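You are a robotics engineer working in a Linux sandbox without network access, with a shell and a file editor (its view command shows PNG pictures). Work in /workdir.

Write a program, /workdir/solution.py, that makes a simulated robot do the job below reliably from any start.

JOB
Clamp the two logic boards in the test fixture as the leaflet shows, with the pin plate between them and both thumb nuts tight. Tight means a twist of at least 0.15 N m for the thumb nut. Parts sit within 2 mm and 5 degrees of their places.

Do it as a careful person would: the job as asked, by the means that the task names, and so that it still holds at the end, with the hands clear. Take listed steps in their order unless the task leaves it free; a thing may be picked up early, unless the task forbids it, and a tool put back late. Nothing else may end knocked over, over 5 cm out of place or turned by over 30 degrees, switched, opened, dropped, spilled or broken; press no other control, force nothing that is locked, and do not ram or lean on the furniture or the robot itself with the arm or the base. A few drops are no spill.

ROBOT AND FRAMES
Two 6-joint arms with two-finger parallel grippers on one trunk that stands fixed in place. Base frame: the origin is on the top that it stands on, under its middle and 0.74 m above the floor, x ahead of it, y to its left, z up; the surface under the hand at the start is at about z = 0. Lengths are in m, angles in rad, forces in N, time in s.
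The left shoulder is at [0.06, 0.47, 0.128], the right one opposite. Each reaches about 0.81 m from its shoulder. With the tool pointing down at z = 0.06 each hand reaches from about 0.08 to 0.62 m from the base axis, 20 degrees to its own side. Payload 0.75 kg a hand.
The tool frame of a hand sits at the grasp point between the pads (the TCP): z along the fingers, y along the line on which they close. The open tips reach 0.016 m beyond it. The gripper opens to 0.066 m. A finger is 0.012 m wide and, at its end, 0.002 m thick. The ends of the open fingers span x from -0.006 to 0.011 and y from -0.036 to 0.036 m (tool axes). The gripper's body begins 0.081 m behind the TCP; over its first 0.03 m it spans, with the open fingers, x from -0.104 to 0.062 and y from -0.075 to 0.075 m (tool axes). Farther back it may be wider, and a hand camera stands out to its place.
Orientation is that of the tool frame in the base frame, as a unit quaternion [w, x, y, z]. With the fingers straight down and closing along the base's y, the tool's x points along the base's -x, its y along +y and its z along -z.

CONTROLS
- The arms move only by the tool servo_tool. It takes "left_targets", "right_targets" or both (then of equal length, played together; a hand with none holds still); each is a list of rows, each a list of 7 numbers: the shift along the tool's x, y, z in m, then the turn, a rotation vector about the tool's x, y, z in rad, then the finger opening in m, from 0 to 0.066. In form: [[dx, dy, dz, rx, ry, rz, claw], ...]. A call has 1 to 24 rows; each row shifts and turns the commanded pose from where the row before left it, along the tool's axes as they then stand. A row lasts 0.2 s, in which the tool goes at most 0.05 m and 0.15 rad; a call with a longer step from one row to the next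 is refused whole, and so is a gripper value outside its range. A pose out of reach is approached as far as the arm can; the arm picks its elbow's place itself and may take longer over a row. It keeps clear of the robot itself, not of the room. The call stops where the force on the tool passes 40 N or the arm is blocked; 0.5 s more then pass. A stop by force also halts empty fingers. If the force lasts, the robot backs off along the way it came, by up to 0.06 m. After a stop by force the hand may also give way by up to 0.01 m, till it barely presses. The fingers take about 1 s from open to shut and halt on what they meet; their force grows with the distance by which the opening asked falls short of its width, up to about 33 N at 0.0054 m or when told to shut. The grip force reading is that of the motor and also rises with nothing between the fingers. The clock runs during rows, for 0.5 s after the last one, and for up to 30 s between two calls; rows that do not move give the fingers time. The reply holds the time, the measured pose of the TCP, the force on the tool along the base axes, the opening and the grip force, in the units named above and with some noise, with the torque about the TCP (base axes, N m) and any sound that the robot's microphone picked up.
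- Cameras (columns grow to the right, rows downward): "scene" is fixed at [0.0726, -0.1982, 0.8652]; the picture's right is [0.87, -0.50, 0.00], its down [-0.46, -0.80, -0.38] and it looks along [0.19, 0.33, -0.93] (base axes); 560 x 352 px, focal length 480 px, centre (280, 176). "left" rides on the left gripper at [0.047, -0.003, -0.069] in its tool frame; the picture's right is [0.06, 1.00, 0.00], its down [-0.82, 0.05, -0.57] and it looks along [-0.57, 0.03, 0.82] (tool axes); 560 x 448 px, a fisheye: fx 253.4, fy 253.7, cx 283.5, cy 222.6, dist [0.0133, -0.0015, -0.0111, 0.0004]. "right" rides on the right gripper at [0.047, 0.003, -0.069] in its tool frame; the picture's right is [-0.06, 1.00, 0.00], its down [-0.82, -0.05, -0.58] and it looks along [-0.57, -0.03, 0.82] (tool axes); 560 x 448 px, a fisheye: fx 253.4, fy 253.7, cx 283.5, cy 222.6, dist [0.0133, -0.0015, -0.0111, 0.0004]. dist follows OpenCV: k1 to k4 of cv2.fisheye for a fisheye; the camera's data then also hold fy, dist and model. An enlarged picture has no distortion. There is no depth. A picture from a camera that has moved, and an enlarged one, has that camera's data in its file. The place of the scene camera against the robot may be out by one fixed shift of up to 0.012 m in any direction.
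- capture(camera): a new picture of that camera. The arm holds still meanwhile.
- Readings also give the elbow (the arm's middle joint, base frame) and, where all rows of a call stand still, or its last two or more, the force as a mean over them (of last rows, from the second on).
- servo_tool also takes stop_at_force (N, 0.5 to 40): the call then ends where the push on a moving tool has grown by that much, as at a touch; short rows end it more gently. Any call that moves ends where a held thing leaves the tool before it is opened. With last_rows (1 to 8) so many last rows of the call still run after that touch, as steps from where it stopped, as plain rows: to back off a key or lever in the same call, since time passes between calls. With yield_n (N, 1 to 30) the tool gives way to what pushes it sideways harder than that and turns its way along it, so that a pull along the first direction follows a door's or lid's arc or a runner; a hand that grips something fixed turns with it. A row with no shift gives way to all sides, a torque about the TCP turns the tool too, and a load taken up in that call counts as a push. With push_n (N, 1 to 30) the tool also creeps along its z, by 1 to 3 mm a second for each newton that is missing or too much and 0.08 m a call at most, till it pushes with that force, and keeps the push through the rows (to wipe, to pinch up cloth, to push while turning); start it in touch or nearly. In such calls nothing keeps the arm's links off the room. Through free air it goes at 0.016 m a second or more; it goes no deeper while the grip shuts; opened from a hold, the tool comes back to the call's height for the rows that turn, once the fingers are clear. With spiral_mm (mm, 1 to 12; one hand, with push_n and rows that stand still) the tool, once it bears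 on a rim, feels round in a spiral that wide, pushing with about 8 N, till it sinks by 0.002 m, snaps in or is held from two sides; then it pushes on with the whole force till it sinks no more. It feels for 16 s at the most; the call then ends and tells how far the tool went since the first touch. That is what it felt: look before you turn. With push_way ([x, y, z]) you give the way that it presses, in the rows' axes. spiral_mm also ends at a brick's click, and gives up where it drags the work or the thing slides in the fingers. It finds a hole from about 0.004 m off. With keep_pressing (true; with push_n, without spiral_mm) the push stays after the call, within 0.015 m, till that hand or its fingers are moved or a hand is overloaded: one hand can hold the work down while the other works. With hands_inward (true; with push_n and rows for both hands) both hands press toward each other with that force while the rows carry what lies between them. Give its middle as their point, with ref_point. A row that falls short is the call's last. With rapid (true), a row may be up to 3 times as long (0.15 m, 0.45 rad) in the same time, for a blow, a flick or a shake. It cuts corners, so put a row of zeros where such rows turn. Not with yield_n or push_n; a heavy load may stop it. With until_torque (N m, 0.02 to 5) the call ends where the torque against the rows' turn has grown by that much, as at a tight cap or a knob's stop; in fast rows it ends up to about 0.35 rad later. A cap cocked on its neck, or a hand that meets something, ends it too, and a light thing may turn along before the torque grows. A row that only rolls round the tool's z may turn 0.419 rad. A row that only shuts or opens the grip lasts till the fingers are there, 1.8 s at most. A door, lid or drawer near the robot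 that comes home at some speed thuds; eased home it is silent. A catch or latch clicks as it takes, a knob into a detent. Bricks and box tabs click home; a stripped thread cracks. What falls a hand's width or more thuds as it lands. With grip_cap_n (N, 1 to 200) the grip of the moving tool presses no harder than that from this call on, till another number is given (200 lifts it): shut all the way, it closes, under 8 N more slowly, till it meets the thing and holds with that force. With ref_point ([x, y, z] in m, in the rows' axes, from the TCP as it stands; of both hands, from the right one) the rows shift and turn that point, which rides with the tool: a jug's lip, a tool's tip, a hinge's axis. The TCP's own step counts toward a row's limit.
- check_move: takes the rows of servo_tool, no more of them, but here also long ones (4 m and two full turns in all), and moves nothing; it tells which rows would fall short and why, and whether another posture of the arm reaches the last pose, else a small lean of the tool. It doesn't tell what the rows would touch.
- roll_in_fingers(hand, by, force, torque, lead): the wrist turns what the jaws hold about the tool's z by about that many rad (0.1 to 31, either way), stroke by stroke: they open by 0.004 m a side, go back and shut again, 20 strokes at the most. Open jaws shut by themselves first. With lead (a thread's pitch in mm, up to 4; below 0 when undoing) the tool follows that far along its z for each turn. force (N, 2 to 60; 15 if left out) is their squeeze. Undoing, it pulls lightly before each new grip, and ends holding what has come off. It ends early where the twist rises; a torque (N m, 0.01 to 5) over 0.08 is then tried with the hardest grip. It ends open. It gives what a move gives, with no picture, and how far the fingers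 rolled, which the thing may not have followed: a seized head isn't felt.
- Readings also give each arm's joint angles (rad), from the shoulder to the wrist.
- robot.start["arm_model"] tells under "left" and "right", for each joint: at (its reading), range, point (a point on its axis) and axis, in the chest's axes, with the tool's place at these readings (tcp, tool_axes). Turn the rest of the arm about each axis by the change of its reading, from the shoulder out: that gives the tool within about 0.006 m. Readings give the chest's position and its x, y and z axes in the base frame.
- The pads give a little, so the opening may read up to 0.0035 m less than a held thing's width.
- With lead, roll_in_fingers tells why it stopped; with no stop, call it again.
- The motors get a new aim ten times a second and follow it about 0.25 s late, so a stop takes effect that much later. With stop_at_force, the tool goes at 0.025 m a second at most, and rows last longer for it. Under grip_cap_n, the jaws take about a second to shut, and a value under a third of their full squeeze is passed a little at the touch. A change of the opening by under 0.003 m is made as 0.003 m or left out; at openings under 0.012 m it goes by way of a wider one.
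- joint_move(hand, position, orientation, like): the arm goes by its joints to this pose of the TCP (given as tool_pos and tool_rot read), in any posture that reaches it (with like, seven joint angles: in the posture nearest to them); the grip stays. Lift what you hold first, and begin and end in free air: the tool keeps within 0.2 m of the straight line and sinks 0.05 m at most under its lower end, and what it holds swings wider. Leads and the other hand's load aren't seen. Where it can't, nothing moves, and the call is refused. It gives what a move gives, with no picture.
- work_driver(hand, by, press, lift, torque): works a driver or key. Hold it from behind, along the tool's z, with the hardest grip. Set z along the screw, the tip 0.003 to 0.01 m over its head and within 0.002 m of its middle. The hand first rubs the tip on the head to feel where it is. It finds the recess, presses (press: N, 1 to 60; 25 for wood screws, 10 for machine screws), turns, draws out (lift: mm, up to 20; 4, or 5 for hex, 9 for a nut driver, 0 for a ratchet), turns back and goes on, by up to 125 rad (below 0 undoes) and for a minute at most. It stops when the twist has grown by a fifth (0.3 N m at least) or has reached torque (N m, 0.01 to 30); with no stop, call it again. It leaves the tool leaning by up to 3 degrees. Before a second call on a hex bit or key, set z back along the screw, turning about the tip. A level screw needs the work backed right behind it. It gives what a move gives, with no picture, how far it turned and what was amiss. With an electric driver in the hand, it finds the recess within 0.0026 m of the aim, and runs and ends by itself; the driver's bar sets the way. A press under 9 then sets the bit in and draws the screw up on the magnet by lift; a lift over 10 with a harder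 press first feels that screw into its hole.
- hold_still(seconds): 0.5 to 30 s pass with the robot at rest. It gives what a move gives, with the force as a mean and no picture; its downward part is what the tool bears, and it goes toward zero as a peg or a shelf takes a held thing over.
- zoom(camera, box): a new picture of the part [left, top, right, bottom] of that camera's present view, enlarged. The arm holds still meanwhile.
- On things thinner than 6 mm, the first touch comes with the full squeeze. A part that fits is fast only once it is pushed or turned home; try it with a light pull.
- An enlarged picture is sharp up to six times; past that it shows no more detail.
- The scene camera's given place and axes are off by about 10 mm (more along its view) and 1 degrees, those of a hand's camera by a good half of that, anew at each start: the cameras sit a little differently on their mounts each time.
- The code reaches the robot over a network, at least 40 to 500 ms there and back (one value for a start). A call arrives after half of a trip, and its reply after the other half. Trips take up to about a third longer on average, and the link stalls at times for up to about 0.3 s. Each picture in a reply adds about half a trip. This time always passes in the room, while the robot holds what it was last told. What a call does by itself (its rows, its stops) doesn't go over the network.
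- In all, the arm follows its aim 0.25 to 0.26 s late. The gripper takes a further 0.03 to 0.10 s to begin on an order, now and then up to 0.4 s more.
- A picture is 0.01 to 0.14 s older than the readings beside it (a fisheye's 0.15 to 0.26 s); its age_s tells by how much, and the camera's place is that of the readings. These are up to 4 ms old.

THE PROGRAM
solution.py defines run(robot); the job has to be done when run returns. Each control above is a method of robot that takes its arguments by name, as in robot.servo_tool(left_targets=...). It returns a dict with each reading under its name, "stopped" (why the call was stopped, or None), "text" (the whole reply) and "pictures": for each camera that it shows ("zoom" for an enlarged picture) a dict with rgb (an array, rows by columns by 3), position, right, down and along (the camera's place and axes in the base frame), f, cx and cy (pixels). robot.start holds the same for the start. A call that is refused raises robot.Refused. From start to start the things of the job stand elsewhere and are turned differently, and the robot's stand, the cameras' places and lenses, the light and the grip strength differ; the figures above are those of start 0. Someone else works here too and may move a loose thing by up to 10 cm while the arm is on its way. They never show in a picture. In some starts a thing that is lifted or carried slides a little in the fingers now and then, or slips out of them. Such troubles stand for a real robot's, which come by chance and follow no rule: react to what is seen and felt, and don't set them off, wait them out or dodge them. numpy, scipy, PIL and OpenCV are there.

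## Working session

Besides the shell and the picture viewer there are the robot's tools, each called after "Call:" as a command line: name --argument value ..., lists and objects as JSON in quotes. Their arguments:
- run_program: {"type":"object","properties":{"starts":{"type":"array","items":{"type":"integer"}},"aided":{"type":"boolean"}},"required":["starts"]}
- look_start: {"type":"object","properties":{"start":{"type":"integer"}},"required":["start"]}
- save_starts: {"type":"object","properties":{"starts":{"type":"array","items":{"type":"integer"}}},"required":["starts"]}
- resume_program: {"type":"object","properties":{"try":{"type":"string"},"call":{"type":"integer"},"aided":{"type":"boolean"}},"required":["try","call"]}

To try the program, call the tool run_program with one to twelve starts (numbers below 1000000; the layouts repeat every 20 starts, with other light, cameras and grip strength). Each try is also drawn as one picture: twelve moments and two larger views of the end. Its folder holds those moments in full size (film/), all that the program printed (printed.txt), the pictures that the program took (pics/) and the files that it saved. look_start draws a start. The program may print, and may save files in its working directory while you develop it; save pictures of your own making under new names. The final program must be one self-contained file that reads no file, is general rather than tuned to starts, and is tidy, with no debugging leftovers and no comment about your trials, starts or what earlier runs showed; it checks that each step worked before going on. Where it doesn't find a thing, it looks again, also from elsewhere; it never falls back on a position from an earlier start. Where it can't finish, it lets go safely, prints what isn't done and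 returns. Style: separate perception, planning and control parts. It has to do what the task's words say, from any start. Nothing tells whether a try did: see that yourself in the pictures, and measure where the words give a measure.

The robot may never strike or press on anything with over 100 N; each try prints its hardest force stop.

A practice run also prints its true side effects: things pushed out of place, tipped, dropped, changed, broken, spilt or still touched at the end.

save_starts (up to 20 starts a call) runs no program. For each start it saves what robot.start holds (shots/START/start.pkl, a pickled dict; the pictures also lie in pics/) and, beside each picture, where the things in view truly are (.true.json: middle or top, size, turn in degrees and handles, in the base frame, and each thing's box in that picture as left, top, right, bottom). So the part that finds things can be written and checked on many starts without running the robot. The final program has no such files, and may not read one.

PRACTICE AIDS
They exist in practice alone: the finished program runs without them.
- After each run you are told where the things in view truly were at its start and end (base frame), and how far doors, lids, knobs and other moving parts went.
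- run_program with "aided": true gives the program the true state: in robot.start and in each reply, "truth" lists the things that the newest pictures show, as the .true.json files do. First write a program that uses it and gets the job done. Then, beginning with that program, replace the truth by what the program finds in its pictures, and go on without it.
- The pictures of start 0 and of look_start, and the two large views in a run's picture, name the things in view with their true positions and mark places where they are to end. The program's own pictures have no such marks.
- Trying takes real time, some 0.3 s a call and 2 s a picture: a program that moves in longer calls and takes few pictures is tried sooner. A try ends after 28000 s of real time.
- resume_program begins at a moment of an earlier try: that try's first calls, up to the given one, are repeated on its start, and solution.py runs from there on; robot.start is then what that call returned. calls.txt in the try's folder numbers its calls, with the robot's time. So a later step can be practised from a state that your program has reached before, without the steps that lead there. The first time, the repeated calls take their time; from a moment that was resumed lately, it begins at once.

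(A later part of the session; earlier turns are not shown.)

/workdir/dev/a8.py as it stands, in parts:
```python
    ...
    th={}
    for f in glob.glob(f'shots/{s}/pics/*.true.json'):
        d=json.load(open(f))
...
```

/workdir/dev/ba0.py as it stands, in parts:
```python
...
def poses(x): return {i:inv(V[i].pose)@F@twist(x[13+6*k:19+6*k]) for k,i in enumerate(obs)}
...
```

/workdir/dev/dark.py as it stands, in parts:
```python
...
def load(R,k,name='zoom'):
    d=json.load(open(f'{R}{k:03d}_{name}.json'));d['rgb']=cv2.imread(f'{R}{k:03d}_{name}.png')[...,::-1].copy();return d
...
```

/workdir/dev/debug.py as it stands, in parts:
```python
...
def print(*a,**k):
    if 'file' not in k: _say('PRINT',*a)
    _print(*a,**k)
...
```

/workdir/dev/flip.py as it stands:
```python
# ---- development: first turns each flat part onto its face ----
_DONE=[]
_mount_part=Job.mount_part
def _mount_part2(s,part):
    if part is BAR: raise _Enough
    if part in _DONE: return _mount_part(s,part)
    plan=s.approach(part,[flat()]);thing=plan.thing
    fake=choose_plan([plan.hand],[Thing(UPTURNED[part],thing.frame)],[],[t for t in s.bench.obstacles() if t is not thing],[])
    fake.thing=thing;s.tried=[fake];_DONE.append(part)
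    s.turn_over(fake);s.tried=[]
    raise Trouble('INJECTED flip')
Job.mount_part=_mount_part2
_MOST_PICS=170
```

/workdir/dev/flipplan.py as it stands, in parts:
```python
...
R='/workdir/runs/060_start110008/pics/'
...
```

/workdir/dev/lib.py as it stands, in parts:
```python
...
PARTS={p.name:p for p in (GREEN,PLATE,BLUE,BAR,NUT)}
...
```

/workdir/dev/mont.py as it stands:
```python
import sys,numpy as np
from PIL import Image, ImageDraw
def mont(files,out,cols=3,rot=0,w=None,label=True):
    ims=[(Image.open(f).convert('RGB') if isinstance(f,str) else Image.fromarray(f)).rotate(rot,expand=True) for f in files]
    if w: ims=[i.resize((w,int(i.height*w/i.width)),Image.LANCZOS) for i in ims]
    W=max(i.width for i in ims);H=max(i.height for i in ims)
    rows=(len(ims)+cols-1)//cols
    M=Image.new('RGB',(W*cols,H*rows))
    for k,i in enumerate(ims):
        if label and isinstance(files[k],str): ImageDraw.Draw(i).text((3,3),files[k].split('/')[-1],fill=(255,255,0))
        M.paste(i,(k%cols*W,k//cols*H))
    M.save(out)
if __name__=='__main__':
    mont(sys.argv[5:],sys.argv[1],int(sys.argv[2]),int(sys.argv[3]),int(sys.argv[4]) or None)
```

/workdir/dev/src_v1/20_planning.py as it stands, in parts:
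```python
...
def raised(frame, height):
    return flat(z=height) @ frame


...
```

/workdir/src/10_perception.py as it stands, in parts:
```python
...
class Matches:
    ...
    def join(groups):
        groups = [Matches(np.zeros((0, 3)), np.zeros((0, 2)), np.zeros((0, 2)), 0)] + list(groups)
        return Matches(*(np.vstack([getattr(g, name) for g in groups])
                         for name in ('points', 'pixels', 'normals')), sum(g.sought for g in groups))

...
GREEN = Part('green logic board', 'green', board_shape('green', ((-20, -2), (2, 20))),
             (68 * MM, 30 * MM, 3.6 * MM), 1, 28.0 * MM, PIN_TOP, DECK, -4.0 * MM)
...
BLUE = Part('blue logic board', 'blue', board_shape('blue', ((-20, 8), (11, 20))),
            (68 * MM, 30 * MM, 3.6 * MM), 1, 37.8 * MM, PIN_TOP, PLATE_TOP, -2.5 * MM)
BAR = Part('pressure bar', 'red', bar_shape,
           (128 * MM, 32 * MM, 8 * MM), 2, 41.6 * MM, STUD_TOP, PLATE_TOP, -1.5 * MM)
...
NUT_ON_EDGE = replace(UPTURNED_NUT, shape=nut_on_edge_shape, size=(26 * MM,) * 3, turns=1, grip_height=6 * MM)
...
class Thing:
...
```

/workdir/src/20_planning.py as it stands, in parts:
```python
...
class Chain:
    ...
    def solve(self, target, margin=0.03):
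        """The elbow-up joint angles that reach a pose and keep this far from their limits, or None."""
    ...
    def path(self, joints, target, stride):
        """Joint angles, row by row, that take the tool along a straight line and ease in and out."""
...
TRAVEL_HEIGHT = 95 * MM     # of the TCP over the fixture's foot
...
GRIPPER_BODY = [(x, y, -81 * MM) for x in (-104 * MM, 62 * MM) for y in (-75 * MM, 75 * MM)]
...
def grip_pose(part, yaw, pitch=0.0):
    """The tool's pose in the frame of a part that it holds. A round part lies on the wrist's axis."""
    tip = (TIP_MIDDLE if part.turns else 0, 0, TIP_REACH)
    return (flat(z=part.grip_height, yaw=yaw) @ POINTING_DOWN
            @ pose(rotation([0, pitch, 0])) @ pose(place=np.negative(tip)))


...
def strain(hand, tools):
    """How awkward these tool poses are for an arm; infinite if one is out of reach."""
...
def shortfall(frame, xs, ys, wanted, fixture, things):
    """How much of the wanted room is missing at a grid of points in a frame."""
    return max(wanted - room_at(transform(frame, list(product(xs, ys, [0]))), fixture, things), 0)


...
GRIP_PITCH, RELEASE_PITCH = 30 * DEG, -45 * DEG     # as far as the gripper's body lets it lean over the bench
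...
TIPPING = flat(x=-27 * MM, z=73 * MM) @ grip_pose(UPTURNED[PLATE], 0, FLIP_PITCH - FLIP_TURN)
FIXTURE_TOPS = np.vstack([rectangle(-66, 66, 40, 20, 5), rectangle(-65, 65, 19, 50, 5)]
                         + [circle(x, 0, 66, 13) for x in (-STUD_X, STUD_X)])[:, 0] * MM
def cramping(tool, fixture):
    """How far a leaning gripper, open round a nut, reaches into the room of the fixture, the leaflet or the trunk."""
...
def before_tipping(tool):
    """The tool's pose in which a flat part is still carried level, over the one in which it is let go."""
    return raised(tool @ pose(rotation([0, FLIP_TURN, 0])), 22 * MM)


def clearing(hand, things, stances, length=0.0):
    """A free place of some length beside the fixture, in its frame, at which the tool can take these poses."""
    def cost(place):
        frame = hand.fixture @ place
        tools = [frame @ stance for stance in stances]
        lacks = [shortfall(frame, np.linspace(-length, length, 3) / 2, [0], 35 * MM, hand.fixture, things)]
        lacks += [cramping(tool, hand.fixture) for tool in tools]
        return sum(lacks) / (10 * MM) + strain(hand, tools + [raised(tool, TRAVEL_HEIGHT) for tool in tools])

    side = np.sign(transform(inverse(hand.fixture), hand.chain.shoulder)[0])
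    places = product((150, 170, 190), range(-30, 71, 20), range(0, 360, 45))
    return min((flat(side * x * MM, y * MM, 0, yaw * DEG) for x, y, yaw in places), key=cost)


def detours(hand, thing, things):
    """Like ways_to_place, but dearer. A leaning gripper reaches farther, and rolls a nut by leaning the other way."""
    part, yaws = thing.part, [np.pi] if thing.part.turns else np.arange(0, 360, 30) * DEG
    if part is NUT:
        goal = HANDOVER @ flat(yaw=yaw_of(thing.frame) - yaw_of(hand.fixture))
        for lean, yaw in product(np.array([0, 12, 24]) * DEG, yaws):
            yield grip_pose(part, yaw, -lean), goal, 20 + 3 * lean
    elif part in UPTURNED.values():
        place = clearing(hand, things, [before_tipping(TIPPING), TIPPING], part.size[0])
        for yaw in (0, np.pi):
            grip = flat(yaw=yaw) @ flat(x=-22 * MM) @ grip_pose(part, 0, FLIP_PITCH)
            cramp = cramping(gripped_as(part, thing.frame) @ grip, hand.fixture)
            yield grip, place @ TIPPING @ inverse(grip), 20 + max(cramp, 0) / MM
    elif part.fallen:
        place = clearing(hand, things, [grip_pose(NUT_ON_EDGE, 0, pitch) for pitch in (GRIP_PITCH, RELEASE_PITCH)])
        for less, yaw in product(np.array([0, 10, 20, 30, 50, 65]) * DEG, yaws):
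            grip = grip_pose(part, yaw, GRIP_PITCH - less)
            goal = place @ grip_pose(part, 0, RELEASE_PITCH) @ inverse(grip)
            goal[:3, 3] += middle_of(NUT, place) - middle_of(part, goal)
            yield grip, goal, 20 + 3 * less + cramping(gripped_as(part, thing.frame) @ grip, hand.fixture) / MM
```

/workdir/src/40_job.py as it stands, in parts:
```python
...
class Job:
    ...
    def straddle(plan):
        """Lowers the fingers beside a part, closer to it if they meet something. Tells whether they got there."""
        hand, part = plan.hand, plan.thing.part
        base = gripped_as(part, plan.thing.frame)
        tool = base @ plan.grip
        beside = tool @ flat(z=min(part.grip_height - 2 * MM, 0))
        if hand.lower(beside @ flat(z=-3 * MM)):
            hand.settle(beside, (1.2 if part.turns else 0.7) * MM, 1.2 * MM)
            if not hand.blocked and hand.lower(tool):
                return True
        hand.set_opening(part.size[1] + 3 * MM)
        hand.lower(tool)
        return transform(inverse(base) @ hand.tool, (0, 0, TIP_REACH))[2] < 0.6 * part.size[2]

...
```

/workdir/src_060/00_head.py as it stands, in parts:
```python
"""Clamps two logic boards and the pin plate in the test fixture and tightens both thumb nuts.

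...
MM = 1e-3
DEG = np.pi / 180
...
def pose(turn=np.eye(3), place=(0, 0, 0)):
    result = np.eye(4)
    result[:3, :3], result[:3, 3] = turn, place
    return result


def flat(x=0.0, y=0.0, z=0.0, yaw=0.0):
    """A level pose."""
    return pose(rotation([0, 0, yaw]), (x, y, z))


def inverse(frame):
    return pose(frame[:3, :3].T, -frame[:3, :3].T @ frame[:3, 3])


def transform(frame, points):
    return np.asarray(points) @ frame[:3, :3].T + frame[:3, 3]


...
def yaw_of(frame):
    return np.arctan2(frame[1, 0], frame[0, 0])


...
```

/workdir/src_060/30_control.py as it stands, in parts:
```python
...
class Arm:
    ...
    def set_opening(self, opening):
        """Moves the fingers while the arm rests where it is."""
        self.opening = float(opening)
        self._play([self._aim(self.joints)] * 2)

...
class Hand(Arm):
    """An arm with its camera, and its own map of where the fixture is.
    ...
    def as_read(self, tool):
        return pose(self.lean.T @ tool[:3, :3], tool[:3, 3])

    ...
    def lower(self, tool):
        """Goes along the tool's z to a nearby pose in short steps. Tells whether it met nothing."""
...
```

View /workdir/runs/061_start15/film.png

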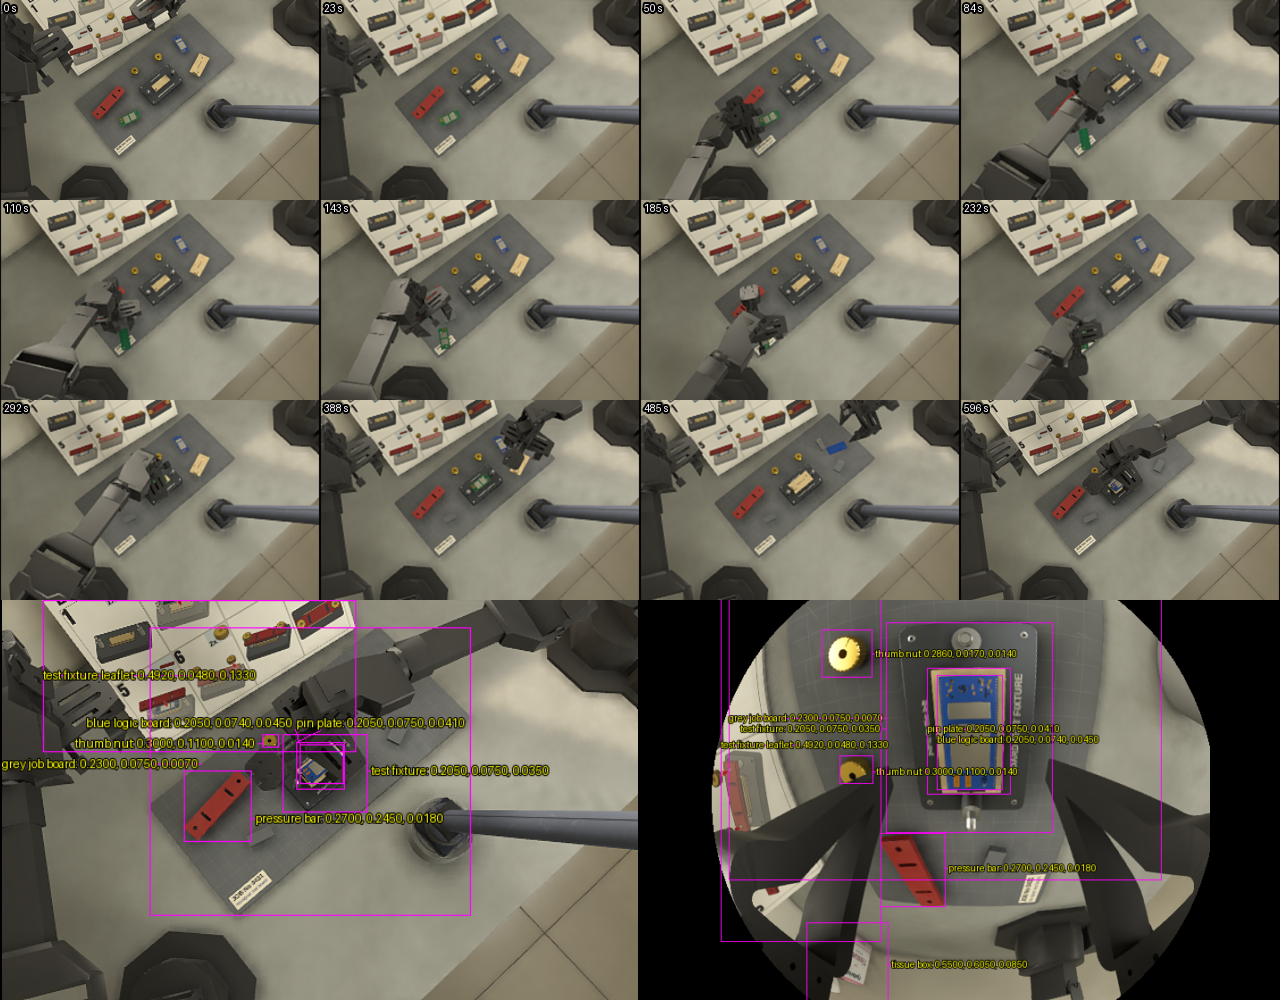

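```bash
cd /workdir/dev; cat > q.py <<'E'
from lib import *
import pickle
for r in ('061_start2','061_start14','061_start15'):
    calls=pickle.load(open(f'/workdir/runs/{r}/log.pkl','rb'))[2]
    last=None
    for i,(n,k,o) in enumerate(calls):
        if n!='servo_tool': continue
        for side in ('left','right'):
            if side+'_targets' not in k: continue
            q=o[side+'_tool_rot'];R=Rotation.from_quat(np.r_[q[1:],q[0]]).as_matrix()
            bad=('leant' in o['text'] or 'out of reach' in o['text'] or 'passed its limit' in o['text'])
            if (R[2,2]>-0.45 and (last is None or i-last>3)) or bad:
                last=i;print(r,i,side,np.round(o[side+'_tool_pos'],3),np.round(o[side+'_joint angles'],2),'elbow',np.round(o[side+'_elbow'],3),'BAD' if bad else '')
print(calls[0][2]['arm_model']['left']['range'])
E
python3 q.py; sed -n '/def lower/,/def wipe/p;/def travel/,/def settle/p' ../src/30_control.py
```

```text
061_start2 41 left [0.1  0.16 0.1 ] [ 1.46 -0.4   0.    2.67 -0.92  0.06  0.88] elbow [0.05 0.53 0.43] BAD
061_start2 42 left [0.1  0.16 0.1 ] [ 1.46 -0.4   0.    2.66 -0.33  0.11  0.24] elbow [0.05 0.53 0.43] BAD
061_start2 43 left [0.1  0.16 0.1 ] [ 1.46 -0.4   0.    2.64 -0.29  0.17  0.18] elbow [0.05 0.53 0.43] BAD
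061_start2 44 left [0.1  0.16 0.1 ] [ 1.46 -0.4   0.    2.62 -0.19  0.2   0.1 ] elbow [0.05 0.53 0.43] BAD
061_start2 46 left [0.13 0.16 0.1 ] [ 1.29 -0.28  0.    2.36  0.14  0.65  1.72] elbow [0.05 0.49 0.43] BAD
061_start2 109 right [ 0.14 -0.22  0.1 ] [ 1.81  0.24  0.    2.15 -0.78  1.65  2.2 ] elbow [ 0.03 -0.34  0.41] 
061_start2 113 right [ 0.14 -0.22  0.1 ] [ 2.    0.26  0.    2.42 -1.11  1.59  2.7 ] elbow [ 0.   -0.35  0.4 ] 
061_start2 146 right [ 0.18 -0.22  0.1 ] [ 1.66  0.24  0.    2.13 -0.82  1.61  2.11] elbow [ 0.05 -0.34  0.41] 
061_start2 150 right [ 0.18 -0.22  0.1 ] [ 1.86  0.22  0.    2.46 -1.24  1.52  2.69] elbow [ 0.03 -0.35  0.41] 
061_start2 211 right [ 0.22 -0.22  0.1 ] [ 1.55  0.26  0.    2.13 -0.91  1.58  2.1 ] elbow [ 0.06 -0.34  0.4 ] 
061_start2 215 right [ 0.22 -0.22  0.1 ] [ 1.7   0.22  0.    2.49 -1.38  1.47  2.69] elbow [ 0.04 -0.35  0.41] 
061_start2 293 right [ 0.18 -0.22  0.1 ] [ 1.66  0.24  0.    2.13 -0.82  1.61  2.11] elbow [ 0.05 -0.34  0.41] 
061_start2 297 right [ 0.18 -0.22  0.1 ] [ 1.86  0.23  0.    2.47 -1.24  1.52  2.68] elbow [ 0.02 -0.35  0.41] 
061_start14 47 left [0.29 0.21 0.1 ] [ 0.85  0.04  0.    2.83  0.03 -1.13 -0.01] elbow [0.11 0.42 0.43] 
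061_start14 73 left [0.3  0.22 0.1 ] [ 1.35  0.31  0.    2.09 -1.1   1.5   2.1 ] elbow [0.09 0.32 0.4 ] 
061_start14 77 left [0.3  0.22 0.1 ] [ 1.4   0.2   0.    2.5  -1.68  1.33  2.68] elbow [0.08 0.35 0.41] 
061_start14 171 right [ 0.29 -0.17  0.1 ] [ 1.44  0.39  0.    2.01 -1.21  1.48  2.22] elbow [ 0.08 -0.3   0.38] 
061_start14 175 right [ 0.29 -0.17  0.1 ] [ 1.46  0.34  0.    2.29 -1.6   1.39  2.64] elbow [ 0.08 -0.32  0.39] 
061_start14 206 right [ 0.35 -0.16  0.1 ] [ 1.27  0.46  0.    1.85 -1.22  1.46  2.09] elbow [ 0.12 -0.29  0.37] 
061_start14 210 right [ 0.35 -0.17  0.1 ] [ 1.27  0.35  0.    2.24 -1.77  1.29  2.62] elbow [ 0.11 -0.32  0.39] 
061_start14 276 right [ 0.35 -0.15  0.1 ] [ 0.86  0.21  0.    2.56  0.07 -1.07 -0.01] elbow [ 0.14 -0.38  0.41] 
061_start14 326 right [ 0.35 -0.16  0.1 ] [ 1.27  0.46  0.    1.85 -1.22  1.46  2.09] elbow [ 0.12 -0.29  0.37] 
061_start14 330 right [ 0.35 -0.17  0.1 ] [ 1.28  0.36  0.    2.24 -1.75  1.29  2.61] elbow [ 0.11 -0.32  0.39] 
061_start15 42 left [0.17 0.27 0.1 ] [ 1.94  0.2   0.    2.53 -1.09  1.58  2.78] elbow [0.02 0.36 0.41] 
061_start15 70 left [0.17 0.27 0.1 ] [ 1.94  0.2   0.    2.53 -1.08  1.59  2.77] elbow [0.02 0.36 0.41] 
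061_start15 94 left [0.15 0.29 0.02] [ 1.09 -0.21  0.    2.57  0.03  0.79  0.68] elbow [0.06 0.47 0.43] BAD
061_start15 116 left [0.15 0.29 0.02] [ 1.09 -0.22  0.    2.57  0.03  0.78  0.66] elbow [0.06 0.47 0.43] BAD
061_start15 140 left [0.15 0.29 0.02] [ 1.09 -0.23  0.    2.59  0.04  0.79 -2.48] elbow [0.06 0.48 0.43] BAD
061_start15 214 right [ 0.18 -0.06  0.1 ] [ 1.67  0.58  0.    1.52 -0.95  1.66  1.6 ] elbow [ 0.04 -0.26  0.34] BAD
061_start15 277 right [ 0.24 -0.09  0.1 ] [ 0.69  0.53  0.    1.72  1.09  1.6  -1.79] elbow [ 0.22 -0.34  0.36] 
061_start15 281 right [ 0.23 -0.09  0.1 ] [ 0.78  0.28  0.    2.48  2.25  1.23 -2.87] elbow [ 0.16 -0.37  0.4 ] 
061_start15 314 right [ 0.25 -0.1   0.1 ] [ 1.58  0.48  0.    1.89 -1.26  1.52  2.31] elbow [ 0.06 -0.28  0.37] 
061_start15 318 right [ 0.25 -0.11  0.1 ] [ 1.6   0.45  0.    2.08 -1.5   1.46  2.57] elbow [ 0.06 -0.29  0.37] 
[[-3.05433, 3.05433], [-1.81514, 1.22173], [0.0, 0.0], [0.03491, 3.10669], [-3.05433, 3.05433], [-1.8326, 2.19911], [-3.05433, 3.05433]]
    def lower(self, tool):
        """Goes along the tool's z to a nearby pose in short steps. Tells whether it met nothing."""
        way = max((inverse(self.tool) @ tool)[2, 3], 0)
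        for rest in np.linspace(way, 0, round(way / (3.5 * MM)) + 1)[1:]:
            self.move(tool @ flat(z=-rest), stride=3 * MM, free=False)
            if self.blocked:
                return False
        return True

    def rise(self):
        """Goes straight up until it is over everything on the bench."""
        missing = self.ground + TRAVEL_HEIGHT - self.tool[2, 3]
        if missing > 6 * MM:
            self.go(self.chain.within_reach(raised(self.reading, missing)), stride=12 * MM)
        if not self.command_known:
            self.jump(self.reading)

    def travel(self, tool):
    def travel(self, tool):
        """Goes to a pose over the top of everything on the bench, more gently with something in the fingers."""
        """Goes to a pose over the top of everything on the bench, more gently with something in the fingers."""
        self.rise()
        self.rise()
        missing = self.ground + TRAVEL_HEIGHT - tool[2, 3]
        missing = self.ground + TRAVEL_HEIGHT - tool[2, 3]
        self.move(raised(tool, max(missing, 0)), stride=(25 if self.opening else 14) * MM)
        self.move(raised(tool, max(missing, 0)), stride=(25 if self.opening else 14) * MM)
        if missing > 6 * MM:
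        if missing > 6 * MM:
            self.move(tool, stride=12 * MM)
            self.move(tool, stride=12 * MM)


    def settle(self, tool, sideways, upward, free=True):
    def settle(self, tool, sideways, upward, free=True):
        """Goes to a nearby pose and corrects until it is reached about this closely, or something is met."""
        for ease in np.r_[np.ones(5), np.linspace(1.1, 2, 7)]:
            miss = gap(self.tool, tool)
            if max(np.hypot(*miss[:2]) / sideways, abs(miss[2]) / upward, np.abs(miss[3:]).max() / (0.6 * DEG)) < ease:
                return
            self.move(raised(tool, -miss[2]) if abs(miss[2]) < upward / 2 else tool, stride=8 * MM, free=free)
            if self.blocked:
                return
```

```bash
cd /workdir/dev; cat > q.py <<'E'
from lib import *
import pickle
for r in ('061_start2','061_start14','061_start15'):
    calls=pickle.load(open(f'/workdir/runs/{r}/log.pkl','rb'))[2]
    last=None
    for i,(n,k,o) in enumerate(calls):
        if n!='servo_tool': continue
        for side in ('left','right'):
            if side+'_targets' not in k: continue
            q=o[side+'_tool_rot'];R=Rotation.from_quat(np.r_[q[1:],q[0]]).as_matrix()
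            bad=('leant' in o['text'] or 'out of reach' in o['text'] or 'passed its limit' in o['text'])
            if (R[2,2]>-0.45 and (last is None or i-last>3)) or bad:
                T=pose(R,o[side+'_tool_pos'])
                body=np.hypot(*transform(T,GRIPPER_BODY)[:,:2].T).min()
                ax=np.hypot(*transform(T,[(0,0,-z) for z in np.linspace(0,.25,6)])[:,:2].T)
                last=i;print(r,i,side,np.round(o[side+'_tool_pos'],3),'z',np.round(R[:,2],2),'body',round(body,3),np.round(ax,2),'BAD' if bad else '')
E
python3 q.py; python3 flipplan.py 2>&1 | tail -12 | cut -c1-220; grep -n "grip_height\|^GREEN\|^PLATE\|^BLUE\|^BAR " -A1 ../src/10_perception.py | head -40
```

```text
061_start2 41 left [0.1  0.16 0.1 ] z [ 0.13 -0.73 -0.67] body 0.139 [0.19 0.22 0.25 0.28 0.31 0.35] BAD
061_start2 42 left [0.1  0.16 0.1 ] z [ 0.11 -0.69 -0.71] body 0.14 [0.19 0.22 0.25 0.28 0.31 0.34] BAD
061_start2 43 left [0.1  0.16 0.1 ] z [ 0.12 -0.67 -0.73] body 0.138 [0.19 0.22 0.25 0.28 0.31 0.34] BAD
061_start2 44 left [0.1  0.16 0.1 ] z [ 0.11 -0.66 -0.75] body 0.134 [0.19 0.22 0.25 0.28 0.31 0.34] BAD
061_start2 46 left [0.13 0.16 0.1 ] z [ 0.03 -0.41 -0.91] body 0.153 [0.21 0.22 0.24 0.26 0.27 0.29] BAD
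061_start2 109 right [ 0.14 -0.22  0.1 ] z [ 0.82 -0.39 -0.43] body 0.15 [0.27 0.23 0.2  0.17 0.15 0.14] 
061_start2 113 right [ 0.14 -0.22  0.1 ] z [ 0.98  0.01 -0.18] body 0.16 [0.27 0.24 0.23 0.23 0.23 0.25] 
061_start2 146 right [ 0.18 -0.22  0.1 ] z [ 0.78 -0.45 -0.44] body 0.17 [0.29 0.25 0.21 0.17 0.14 0.11] 
061_start2 150 right [ 0.18 -0.22  0.1 ] z [ 0.98  0.   -0.19] body 0.177 [0.29 0.26 0.24 0.23 0.22 0.23] 
061_start2 211 right [ 0.22 -0.22  0.1 ] z [ 0.78 -0.47 -0.42] body 0.2 [0.32 0.27 0.23 0.19 0.15 0.11] 
061_start2 215 right [ 0.22 -0.22  0.1 ] z [ 0.99  0.   -0.17] body 0.2 [0.32 0.28 0.26 0.24 0.23 0.23] 
061_start2 293 right [ 0.18 -0.22  0.1 ] z [ 0.78 -0.45 -0.45] body 0.17 [0.29 0.25 0.21 0.17 0.14 0.11] 
061_start2 297 right [ 0.18 -0.22  0.1 ] z [ 0.98  0.01 -0.18] body 0.178 [0.29 0.26 0.24 0.23 0.23 0.23] 
061_start14 47 left [0.29 0.21 0.1 ] z [ 0.67 -0.72 -0.17] body 0.285 [0.36 0.36 0.36 0.37 0.39 0.41] 
061_start14 73 left [0.3  0.22 0.1 ] z [ 0.81  0.47 -0.35] body 0.263 [0.37 0.32 0.28 0.23 0.19 0.14] 
061_start14 77 left [0.3  0.22 0.1 ] z [ 0.98 -0.04 -0.17] body 0.253 [0.37 0.33 0.3  0.27 0.25 0.24] 
061_start14 171 right [ 0.29 -0.17  0.1 ] z [ 0.9  -0.32 -0.3 ] body 0.228 [0.33 0.29 0.24 0.19 0.15 0.11] 
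061_start14 175 right [ 0.29 -0.17  0.1 ] z [ 0.99  0.01 -0.15] body 0.222 [0.34 0.29 0.26 0.22 0.19 0.18] 
061_start14 206 right [ 0.35 -0.16  0.1 ] z [ 0.85 -0.42 -0.33] body 0.293 [0.39 0.34 0.29 0.24 0.2  0.15] 
061_start14 210 right [ 0.35 -0.17  0.1 ] z [ 0.99  0.02 -0.14] body 0.277 [0.39 0.35 0.3  0.26 0.23 0.2 ] 
061_start14 276 right [ 0.35 -0.15  0.1 ] z [ 0.69  0.71 -0.13] body 0.284 [0.38 0.37 0.36 0.36 0.36 0.38] 
061_start14 326 right [ 0.35 -0.16  0.1 ] z [ 0.85 -0.42 -0.32] body 0.291 [0.39 0.34 0.29 0.24 0.2  0.15] 
061_start14 330 right [ 0.35 -0.17  0.1 ] z [ 0.99  0.01 -0.14] body 0.274 [0.39 0.34 0.3  0.26 0.22 0.2 ] 
061_start15 42 left [0.17 0.27 0.1 ] z [ 0.98  0.08 -0.17] body 0.203 [0.32 0.29 0.27 0.25 0.25 0.26] 
061_start15 70 left [0.17 0.27 0.1 ] z [ 0.98  0.09 -0.17] body 0.204 [0.32 0.29 0.27 0.25 0.25 0.26] 
061_start15 94 left [0.15 0.29 0.02] z [-0.02 -0.   -1.  ] body 0.25 [0.32 0.32 0.32 0.33 0.33 0.33] BAD
061_start15 116 left [0.15 0.29 0.02] z [-0.02 -0.01 -1.  ] body 0.251 [0.32 0.32 0.33 0.33 0.33 0.33] BAD
061_start15 140 left [0.15 0.29 0.02] z [-0.03 -0.01 -1.  ] body 0.264 [0.33 0.33 0.33 0.33 0.33 0.33] BAD
061_start15 214 right [ 0.18 -0.06  0.1 ] z [ 0.84 -0.29 -0.46] body 0.081 [0.19 0.15 0.1  0.06 0.01 0.03] BAD
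061_start15 277 right [ 0.24 -0.09  0.1 ] z [-0.8   0.49 -0.34] body 0.284 [0.25 0.3  0.35 0.39 0.44 0.49] 
061_start15 281 right [ 0.23 -0.09  0.1 ] z [-0.04  1.   -0.09] body 0.231 [0.25 0.28 0.31 0.34 0.38 0.42] 
061_start15 314 right [ 0.25 -0.1   0.1 ] z [ 0.95 -0.18 -0.25] body 0.167 [0.27 0.22 0.18 0.13 0.09 0.06] 
061_start15 318 right [ 0.25 -0.11  0.1 ] z [ 0.99  0.04 -0.13] body 0.16 [0.27 0.23 0.18 0.15 0.12 0.11] 
right 0.155 0.025 [ 0.21 -0.17] 180 shoulder at -115 [ 1.7   0.41  2.27 -1.39  1.5   2.68] cramp 0 low 34 [0.93 0.16 1.83 0.28 1.38 0.85]
right 0.155 -0.025 [ 0.23 -0.21] 180 shoulder at -123 [ 1.65  0.33  2.46 -1.45  1.47  2.79] cramp 0 low 34 [0.8  0.08 1.93 0.25 1.38 0.72]
right 0.205 0.075 [ 0.2  -0.12] 180 shoulder at -111 [ 1.71  0.5   2.07 -1.38  1.53  2.57] cramp 0 low 34 [1.02 0.26 1.68 0.3  1.4  0.94]
right 0.205 -0.025 [ 0.22 -0.21] 180 shoulder at -121 [ 1.69  0.33  2.46 -1.41  1.48  2.79] cramp 0 low 34 [0.82 0.06 1.96 0.26 1.37 0.74]
right 0.255 0.025 [ 0.31 -0.17] -135 shoulder at -129 [ 0.99  0.26  2.64  0.22 -1.19 -0.05] cramp 0 low 34 [0.88 0.44 1.4  0.03 1.65 0.09]
right 0.305 0.025 [ 0.32 -0.17] -135 shoulder at -130 [ 0.95  0.27  2.62  0.18 -1.17 -0.05] cramp 0 low 34 [0.86 0.47 1.36 0.03 1.66 0.07]
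left 0.155 0.025 [0.22 0.22] 180 shoulder at 123 [ 1.65  0.32  2.46 -1.45  1.47  2.79] cramp 0 low 34 [0.8  0.08 1.93 0.25 1.38 0.72]
left 0.155 -0.025 [0.2  0.17] 180 shoulder at 115 [ 1.7   0.41  2.27 -1.39  1.5   2.68] cramp 0 low 34 [0.93 0.16 1.83 0.28 1.38 0.84]
left 0.205 0.075 [0.25 0.24] 135 shoulder at 131 [ 0.97  0.19  2.96  0.19 -1.43 -0.  ] cramp 0 low 34 [0.84 0.15 1.84 0.02 1.5  0.05]
left 0.205 -0.025 [0.21 0.17] 180 shoulder at 117 [ 1.67  0.4   2.28 -1.42  1.49  2.68] cramp 0 low 34 [0.91 0.17 1.81 0.28 1.39 0.83]
left 0.255 0.025 [0.28 0.21] 135 shoulder at 131 [ 0.92  0.2   2.82  0.14 -1.31 -0.02] cramp 0 low 34 [0.84 0.28 1.65 0.02 1.56 0.05]
left 0.305 0.025 [0.29 0.21] 135 shoulder at 133 [ 0.87  0.21  2.79  0.09 -1.29 -0.01] cramp 0 low 34 [0.82 0.3  1.62 0.01 1.57 0.03]
361:    return replace(part, shape=shape, seat=0.0, grip_height=-1 * MM, fallen=True)
362-
--
374:    grip_height: float      # height of the fingers' ends over its underside
375-    rough: float = 0.0
--
380:GREEN = Part('green logic board', 'green', board_shape('green', ((-20, -2), (2, 20))),
381-             (68 * MM, 30 * MM, 3.6 * MM), 1, 28.0 * MM, PIN_TOP, DECK, -4.0 * MM)
382:PLATE = Part('pin plate', 'beige', plate_shape,
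383-             (76 * MM, 38 * MM, 6 * MM), 1, 31.8 * MM, PIN_TOP, DECK, -3.5 * MM)
384:BLUE = Part('blue logic board', 'blue', board_shape('blue', ((-20, 8), (11, 20))),
385-            (68 * MM, 30 * MM, 3.6 * MM), 1, 37.8 * MM, PIN_TOP, PLATE_TOP, -2.5 * MM)
386:BAR = Part('pressure bar', 'red', bar_shape,
387-           (128 * MM, 32 * MM, 8 * MM), 2, 41.6 * MM, STUD_TOP, PLATE_TOP, -1.5 * MM)
--
391:NUT_ON_EDGE = replace(UPTURNED_NUT, shape=nut_on_edge_shape, size=(26 * MM,) * 3, turns=1, grip_height=6 * MM)
392-UPTURNED = {GREEN: upturned(GREEN, 1.2), PLATE: upturned(PLATE, 0.2), BLUE: upturned(BLUE, 1.2)}
```

```bash
cd /workdir; python3 - <<'E'
p='src/20_planning.py';s=open(p).read()
old=s[s.index('def clearing('):s.index('def detours(')]
new='''def is_roomy(hand, tool):
    """Whether the arm takes a leaning pose with its wrist clear of the trunk and without tipping backward."""
    joints = hand.chain.solve(hand.as_read(tool), margin=0.12)
    return joints is not None and joints[1] > 0 and np.hypot(*transform(tool, (0, 0, -WRIST_LENGTH))[:2]) > WRIST_ROOM


def clearing(hand, things, stances, length=0.0):
    """A free place of some length beside the fixture, in its frame, at which the tool can take these poses."""
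    def cost(place):
        frame = hand.fixture @ place
        tools = [frame @ stance for stance in stances]
        lacks = [shortfall(frame, np.linspace(-length, length, 3) / 2, [0], 35 * MM, hand.fixture, things)]
        lacks += [cramping(tool, hand.fixture) for tool in tools]
        lacks += [100 * MM for tool in tools if not is_roomy(hand, tool)]
        return sum(lacks) / (10 * MM) + strain(hand, tools + [raised(tool, TRAVEL_HEIGHT) for tool in tools])

    side = np.sign(transform(inverse(hand.fixture), hand.chain.shoulder)[0])
    places = product((150, 170, 190), range(-30, 71, 20), range(0, 360, 45))
    return min((flat(side * x * MM, y * MM, 0, yaw * DEG) for x, y, yaw in places), key=cost)


'''
s=s.replace(old,new)
s=s.replace("FIXTURE_TOPS = np.vstack","WRIST_LENGTH, WRIST_ROOM = 0.19, 0.14               # from the TCP, and round the base's axis\nFIXTURE_TOPS = np.vstack")
open(p,'w').write(s)
E
dev/build.sh; cat > dev/q2.py <<'E'
from lib import *
import time,json
class Rb: Refused=Exception
seen=set()
for f in sorted(glob.glob('/workdir/shots/*/start.pkl'),key=lambda f:int(f.split('/')[-2])):
    n=int(f.split('/')[-2])
    if n%20 in seen: continue
    seen.add(n%20);Rb.start=pickle.load(open(f,'rb'))
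    tr=json.load(open(glob.glob(os.path.dirname(f)+'/pics/*scene.true.json')[0]))
    if len(seen)==1: print(str(tr)[:900])
    break
E
cd dev; python3 q2.py; cat lib.py | head -40
```

```text
{'time_s': 0.0, 'things': [{'name': 'green logic board', 'centre': [0.235, 0.175, 0.016], 'size': [0.068, 0.03, 0.004], 'yaw': -104.0, 'tilt': 0, 'foot_top_z': [0.014, 0.018], 'box': [238, 135, 261, 169]}, {'name': 'pin plate', 'centre': [0.222, -0.12, 0.017], 'size': [0.076, 0.038, 0.006], 'yaw': -69.0, 'tilt': 0, 'foot_top_z': [0.014, 0.02], 'box': [301, 264, 348, 308]}, {'name': 'blue logic board', 'centre': [0.322, -0.125, 0.016], 'size': [0.068, 0.03, 0.004], 'yaw': -12.0, 'tilt': 0, 'foot_top_z': [0.014, 0.018], 'box': [352, 254, 369, 274]}, {'name': 'pressure bar', 'centre': [0.32, 0.195, 0.018], 'size': [0.128, 0.032, 0.008], 'yaw': -81.0, 'tilt': 0, 'foot_top_z': [0.014, 0.022], 'box': [256, 99, 308, 152]}, {'name': 'thumb nut', 'centre': [0.332, 0.069, 0.014], 'size': [0.026, 0.026, 0.016], 'yaw': 100.0, 'tilt': 0, 'foot_top_z': [0.006, 0.022], 'box': [313, 165, 327, 179]}, {'n
import sys,pickle,json,glob,os
sys.path.insert(0,'/workdir/dev')
for f in sorted(glob.glob('/workdir/src/[0-9]*.py')): exec(compile(open(f).read(),f,'exec'))
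from mont import mont
np.set_printoptions(suppress=True,linewidth=170,precision=2)
def toolpose(r,h):
    q=r[h+'_tool_rot'];return pose(Rotation.from_quat([q[1],q[2],q[3],q[0]]).as_matrix(),r[h+'_tool_pos'])
def overlay(v,items,scale=1.5,hid=True):
    img=np.clip(v.rgb,0,255)
    if hid: img=np.where(v.hidden[...,None]>0,img*.8+[30,0,0],img)
    img=cv2.resize(np.clip(img,0,255).astype(np.uint8),None,fx=scale,fy=scale,interpolation=cv2.INTER_CUBIC)
    for shape,T in items:
        for e in shape(inverse(T)[:3,3]/MM):
            for p in v.project(transform(T,e[0][:,0]*MM)):
                if np.all(np.abs(p)<1e4): cv2.circle(img,tuple(int(round(((c+.5)*scale-.5)*16)) for c in p),12,(255,0,255),-1,cv2.LINE_AA,4)
    return img
def d6(a,b): return difference(a,b)/np.repeat([MM,DEG],3)
PARTS={p.name:p for p in (GREEN,PLATE,BLUE,BAR,NUT)}
PARTS.update({'thumb nut S':NUT_ON_EDGE,'thumb nut D':UPTURNED_NUT})
class Run:
    def __init__(s,name):
        s.pics,s.log,s.calls,s.moves=pickle.load(open(f'/workdir/runs/{name}/log.pkl','rb'))
    def pic(s,k):
        p,g=s.pics[k];return View({**p,'rgb':cv2.imdecode(p['png'],1)},g)
    def view(s,i):
        e=s.log[i];v=s.pic(e[1]);v.hidden=cv2.imdecode(e[2],0) if e[2][1]==80 else 255*np.unpackbits(e[2])[:v.hidden.size].reshape(v.hidden.shape).copy();return v
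    def shape(s,i):
        e=s.log[i]
        if e[0]=='fit_part': return PARTS[e[3][0]].shape
        if e[0]=='find_tool': return lambda eye:[(finger_edges(e[3][1]),GREY,1)]
        if e[0]=='track_fixture': return fixture_shape([PARTS[n if isinstance(n,str) else n[0]] for n in e[3][2]])
        return fixture_shape(())
    def img(s,i,scale=1,hid=True):
        e=s.log[i];im=overlay(s.view(i),[(s.shape(j),f[5][0]) for j,f in enumerate(s.log) if f[1]==e[1] and j<=i],scale,hid)
        cv2.putText(im,f'#{i} {e[5][2]:.2f} {e[6][-30:]}',(3,14),0,.5,(255,255,0));return im
```

```bash
cd /workdir/dev; cat > q2.py <<'E'
from lib import *
import time,json
from multiprocessing import Pool
class Rb: Refused=Exception
fs={}
for f in sorted(glob.glob('/workdir/shots/*/start.pkl'),key=lambda f:int(f.split('/')[-2])): fs.setdefault(int(f.split('/')[-2])%20,f)
roomy=is_roomy
def one(f):
    global is_roomy
    Rb.start=pickle.load(open(f,'rb'));out=[]
    tr={}
    for j in glob.glob(os.path.dirname(f)+'/pics/*.true.json'):
        for t in json.load(open(j))['things']: tr[(t['name'],tuple(t['centre']))]=t
    fx=[t for t in tr.values() if t['name']=='test fixture'][0]
    things=[Thing(PARTS[t['name']],flat(*t['centre'][:2],t['foot_top_z'][0],t['yaw']*DEG)) for t in tr.values() if t['name'] in PARTS and t['name']!='green logic board']
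    for side in ('right','left'):
        h=Hand(Rb,side);h.fixture=flat(*fx['centre'][:2],.006,-np.pi/2)
        st=[before_tipping(TIPPING),TIPPING];t0=time.time()
        is_roomy=roomy
        pl=h.fixture@clearing(h,things,st,.076);dt=time.time()-t0;T=pl@TIPPING
        ns=[grip_pose(NUT_ON_EDGE,0,p) for p in (GRIP_PITCH,RELEASE_PITCH)]
        a=clearing(h,[],ns);is_roomy=lambda *a:True;b=clearing(h,[],ns);is_roomy=roomy
        qd=h.chain.solve(pl@grip_pose(GREEN,0));qd=qd if qd is not None else h.chain.solve(pl@grip_pose(GREEN,np.pi))
        out.append(f"{f.split('/')[-2]} {side[0]} fx {fx['centre'][:2]} {pl[:2,3]} {round(yaw_of(pl)/DEG)} ok {[roomy(h,pl@s) for s in st]} lack {shortfall(pl,np.linspace(-.038,.038,3),[0],.035,h.fixture,things)*1e3:.0f} cr {cramping(T,h.fixture)*1e3:.0f} q {h.chain.solve(T)} qd {qd[1]:.2f} nut same {np.allclose(a,b)} {dt:.1f}s".replace('np.True_','T').replace('np.False_','F'))
    return out
with Pool(4) as p:
    for o in p.map(one,list(fs.values())): print('\n'.join(o))
E
time python3 q2.py
```

```text
0 r fx [0.255, 0.025] [ 0.31 -0.17] 180 ok [T, T] lack 15 cr 0 q [ 1.38  0.41  2.26 -1.68  1.36  2.67] qd 0.32 nut same True 1.4s
0 l fx [0.255, 0.025] [0.22 0.21] 180 ok [T, T] lack 0 cr 0 q [ 1.65  0.32  2.46 -1.45  1.47  2.79] qd 0.09 nut same True 1.2s
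1 r fx [0.205, -0.025] [ 0.26 -0.21] 180 ok [T, T] lack 15 cr 0 q [ 1.53  0.32  2.47 -1.56  1.43  2.79] qd 0.14 nut same True 1.3s
1 l fx [0.205, -0.025] [0.17 0.17] 180 ok [T, T] lack 0 cr 0 q [ 1.8   0.41  2.25 -1.31  1.55  2.68] qd 0.15 nut same True 1.3s
2 r fx [0.155, -0.025] [ 0.21 -0.21] 180 ok [T, T] lack 15 cr 0 q [ 1.73  0.33  2.46 -1.38  1.49  2.79] qd 0.06 nut same True 1.3s
2 l fx [0.155, -0.025] [0.12 0.15] 135 ok [T, T] lack 0 cr 0 q [ 1.9   0.26  2.65 -1.99  1.33  2.92] qd 0.17 nut same True 1.4s
3 r fx [0.205, -0.025] [ 0.26 -0.21] 180 ok [T, T] lack 15 cr 0 q [ 1.53  0.32  2.47 -1.56  1.43  2.79] qd 0.14 nut same True 1.2s
3 l fx [0.205, -0.025] [0.17 0.17] 180 ok [T, T] lack 0 cr 0 q [ 1.8   0.42  2.25 -1.31  1.55  2.68] qd 0.15 nut same True 1.3s
4 r fx [0.255, 0.025] [ 0.31 -0.17] 180 ok [T, T] lack 15 cr 0 q [ 1.38  0.41  2.26 -1.68  1.36  2.67] qd 0.32 nut same True 1.3s
4 l fx [0.255, 0.025] [0.22 0.21] 180 ok [T, T] lack 0 cr 0 q [ 1.65  0.32  2.46 -1.45  1.47  2.79] qd 0.09 nut same True 1.2s
5 r fx [0.205, 0.025] [ 0.26 -0.17] 180 ok [T, T] lack 15 cr 0 q [ 1.54  0.4   2.28 -1.54  1.43  2.68] qd 0.24 nut same True 1.4s
5 l fx [0.205, 0.025] [0.17 0.2 ] 180 ok [T, T] lack 0 cr 0 q [ 1.82  0.37  2.36 -1.29  1.54  2.74] qd 0.07 nut same True 1.3s
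6 r fx [0.205, -0.025] [ 0.26 -0.21] 180 ok [T, T] lack 15 cr 0 q [ 1.53  0.32  2.47 -1.56  1.43  2.79] qd 0.14 nut same True 1.3s
6 l fx [0.205, -0.025] [0.17 0.17] 180 ok [T, T] lack 0 cr 0 q [ 1.8   0.42  2.25 -1.31  1.55  2.68] qd 0.15 nut same True 1.1s
7 r fx [0.205, -0.025] [ 0.26 -0.21] 180 ok [T, T] lack 15 cr 0 q [ 1.53  0.32  2.47 -1.56  1.43  2.79] qd 0.14 nut same True 1.3s
7 l fx [0.205, -0.025] [0.17 0.17] 180 ok [T, T] lack 0 cr 0 q [ 1.8   0.42  2.25 -1.31  1.55  2.68] qd 0.15 nut same True 1.3s
8 r fx [0.155, 0.025] [ 0.21 -0.17] 180 ok [T, T] lack 15 cr 0 q [ 1.7   0.41  2.27 -1.39  1.5   2.68] qd 0.18 nut same True 1.3s
8 l fx [0.155, 0.025] [0.12 0.17] 180 ok [T, T] lack 0 cr 0 q [ 1.96  0.42  2.23 -1.16  1.62  2.69] qd 0.08 nut same True 1.3s
9 r fx [0.255, -0.025] [ 0.31 -0.21] 180 ok [T, T] lack 15 cr 0 q [ 1.34  0.33  2.44 -1.74  1.36  2.78] qd 0.22 nut same True 1.3s
9 l fx [0.255, -0.025] [0.22 0.17] 180 ok [T, T] lack 0 cr 0 q [ 1.64  0.4   2.28 -1.45  1.47  2.68] qd 0.20 nut same True 1.3s
10 r fx [0.155, -0.025] [ 0.21 -0.21] 180 ok [T, T] lack 15 cr 0 q [ 1.73  0.33  2.46 -1.38  1.49  2.79] qd 0.06 nut same True 1.2s
10 l fx [0.155, -0.025] [0.12 0.15] 135 ok [T, T] lack 0 cr 0 q [ 1.9   0.26  2.65 -1.99  1.33  2.92] qd 0.17 nut same True 1.3s
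11 r fx [0.205, 0.025] [ 0.26 -0.17] 180 ok [T, T] lack 15 cr 0 q [ 1.54  0.4   2.28 -1.54  1.43  2.68] qd 0.24 nut same True 1.3s
11 l fx [0.205, 0.025] [0.17 0.2 ] 180 ok [T, T] lack 0 cr 0 q [ 1.82  0.37  2.36 -1.29  1.54  2.74] qd 0.08 nut same True 1.2s
12 r fx [0.205, -0.025] [ 0.26 -0.21] 180 ok [T, T] lack 15 cr 0 q [ 1.53  0.32  2.47 -1.56  1.43  2.79] qd 0.14 nut same True 1.3s
12 l fx [0.205, -0.025] [0.17 0.17] 180 ok [T, T] lack 0 cr 0 q [ 1.8   0.41  2.25 -1.31  1.55  2.68] qd 0.15 nut same True 1.3s
13 r fx [0.205, 0.025] [ 0.26 -0.17] 180 ok [T, T] lack 15 cr 0 q [ 1.54  0.4   2.28 -1.54  1.43  2.68] qd 0.24 nut same True 1.3s
13 l fx [0.205, 0.025] [0.17 0.2 ] 180 ok [T, T] lack 0 cr 0 q [ 1.82  0.37  2.36 -1.29  1.54  2.74] qd 0.07 nut same True 1.2s
14 r fx [0.305, 0.025] [ 0.36 -0.17] 180 ok [T, T] lack 15 cr 0 q [ 1.22  0.43  2.21 -1.81  1.28  2.65] qd 0.41 nut same True 1.4s
14 l fx [0.305, 0.025] [0.29 0.2 ] 135 ok [T, T] lack 0 cr 0 q [ 0.94  0.23  2.74  0.16 -1.26 -0.03] qd 0.25 nut same True 1.3s
15 r fx [0.205, 0.075] [ 0.22 -0.12] -90 ok [T, T] lack 16 cr 0 q [ 0.83  0.29  2.56  2.35  1.22 -2.93] qd 0.31 nut same True 1.6s
15 l fx [0.205, 0.075] [0.21 0.22] 180 ok [T, T] lack 31 cr 0 q [ 1.69  0.31  2.5  -1.41  1.48  2.81] qd 0.05 nut same True 1.4s
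16 r fx [0.205, -0.025] [ 0.26 -0.21] 180 ok [T, T] lack 15 cr 0 q [ 1.53  0.32  2.47 -1.56  1.43  2.79] qd 0.14 nut same True 1.2s
16 l fx [0.205, -0.025] [0.17 0.17] 180 ok [T, T] lack 0 cr 0 q [ 1.8   0.42  2.25 -1.31  1.55  2.68] qd 0.15 nut same True 0.6s
17 r fx [0.255, 0.025] [ 0.31 -0.17] 180 ok [T, T] lack 15 cr 0 q [ 1.38  0.41  2.26 -1.68  1.36  2.67] qd 0.32 nut same True 0.7s
17 l fx [0.255, 0.025] [0.22 0.21] 180 ok [T, T] lack 0 cr 0 q [ 1.65  0.33  2.46 -1.45  1.47  2.79] qd 0.09 nut same True 0.6s
18 r fx [0.155, 0.025] [ 0.21 -0.17] 180 ok [T, T] lack 15 cr 0 q [ 1.7   0.41  2.27 -1.39  1.5   2.68] qd 0.18 nut same True 0.9s
18 l fx [0.155, 0.025] [0.12 0.17] 180 ok [T, T] lack 0 cr 0 q [ 1.96  0.42  2.23 -1.16  1.62  2.69] qd 0.08 nut same True 0.6s
19 r fx [0.205, -0.025] [ 0.26 -0.21] 180 ok [T, T] lack 15 cr 0 q [ 1.53  0.32  2.47 -1.56  1.43  2.79] qd 0.14 nut same True 0.7s
19 l fx [0.205, -0.025] [0.17 0.17] 180 ok [T, T] lack 0 cr 0 q [ 1.8   0.42  2.25 -1.31  1.55  2.68] qd 0.15 nut same True 0.6s
real	0m42.012s
user	1m22.340s
sys	0m0.164s
```

```bash
cd /workdir; python3 - <<'E'
p='src/40_job.py';s=open(p).read()
old='''        hand.set_opening(part.size[1] + 3 * MM)
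        hand.lower(tool)
'''
new='''        hand.set_opening(part.size[1] + 3 * MM)
        hand.lower(tool @ flat(z=min(part.grip_height + 1.5 * MM, 0)))
'''
assert old in s
s=s.replace(old,new);open(p,'w').write(s)
p='dev/flip.py';s=open(p).read().replace('if part is BAR: raise','if part is BLUE: raise');open(p,'w').write(s)
E
sed -n '/def move/,/def lift/p' src/30_control.py; dev/build.sh dev/debug.py dev/guard.py dev/flip.py
```

```text
    def move(self, tool, **options):
        self.go(self.as_read(tool), **options)

    def lift(self, height):
```

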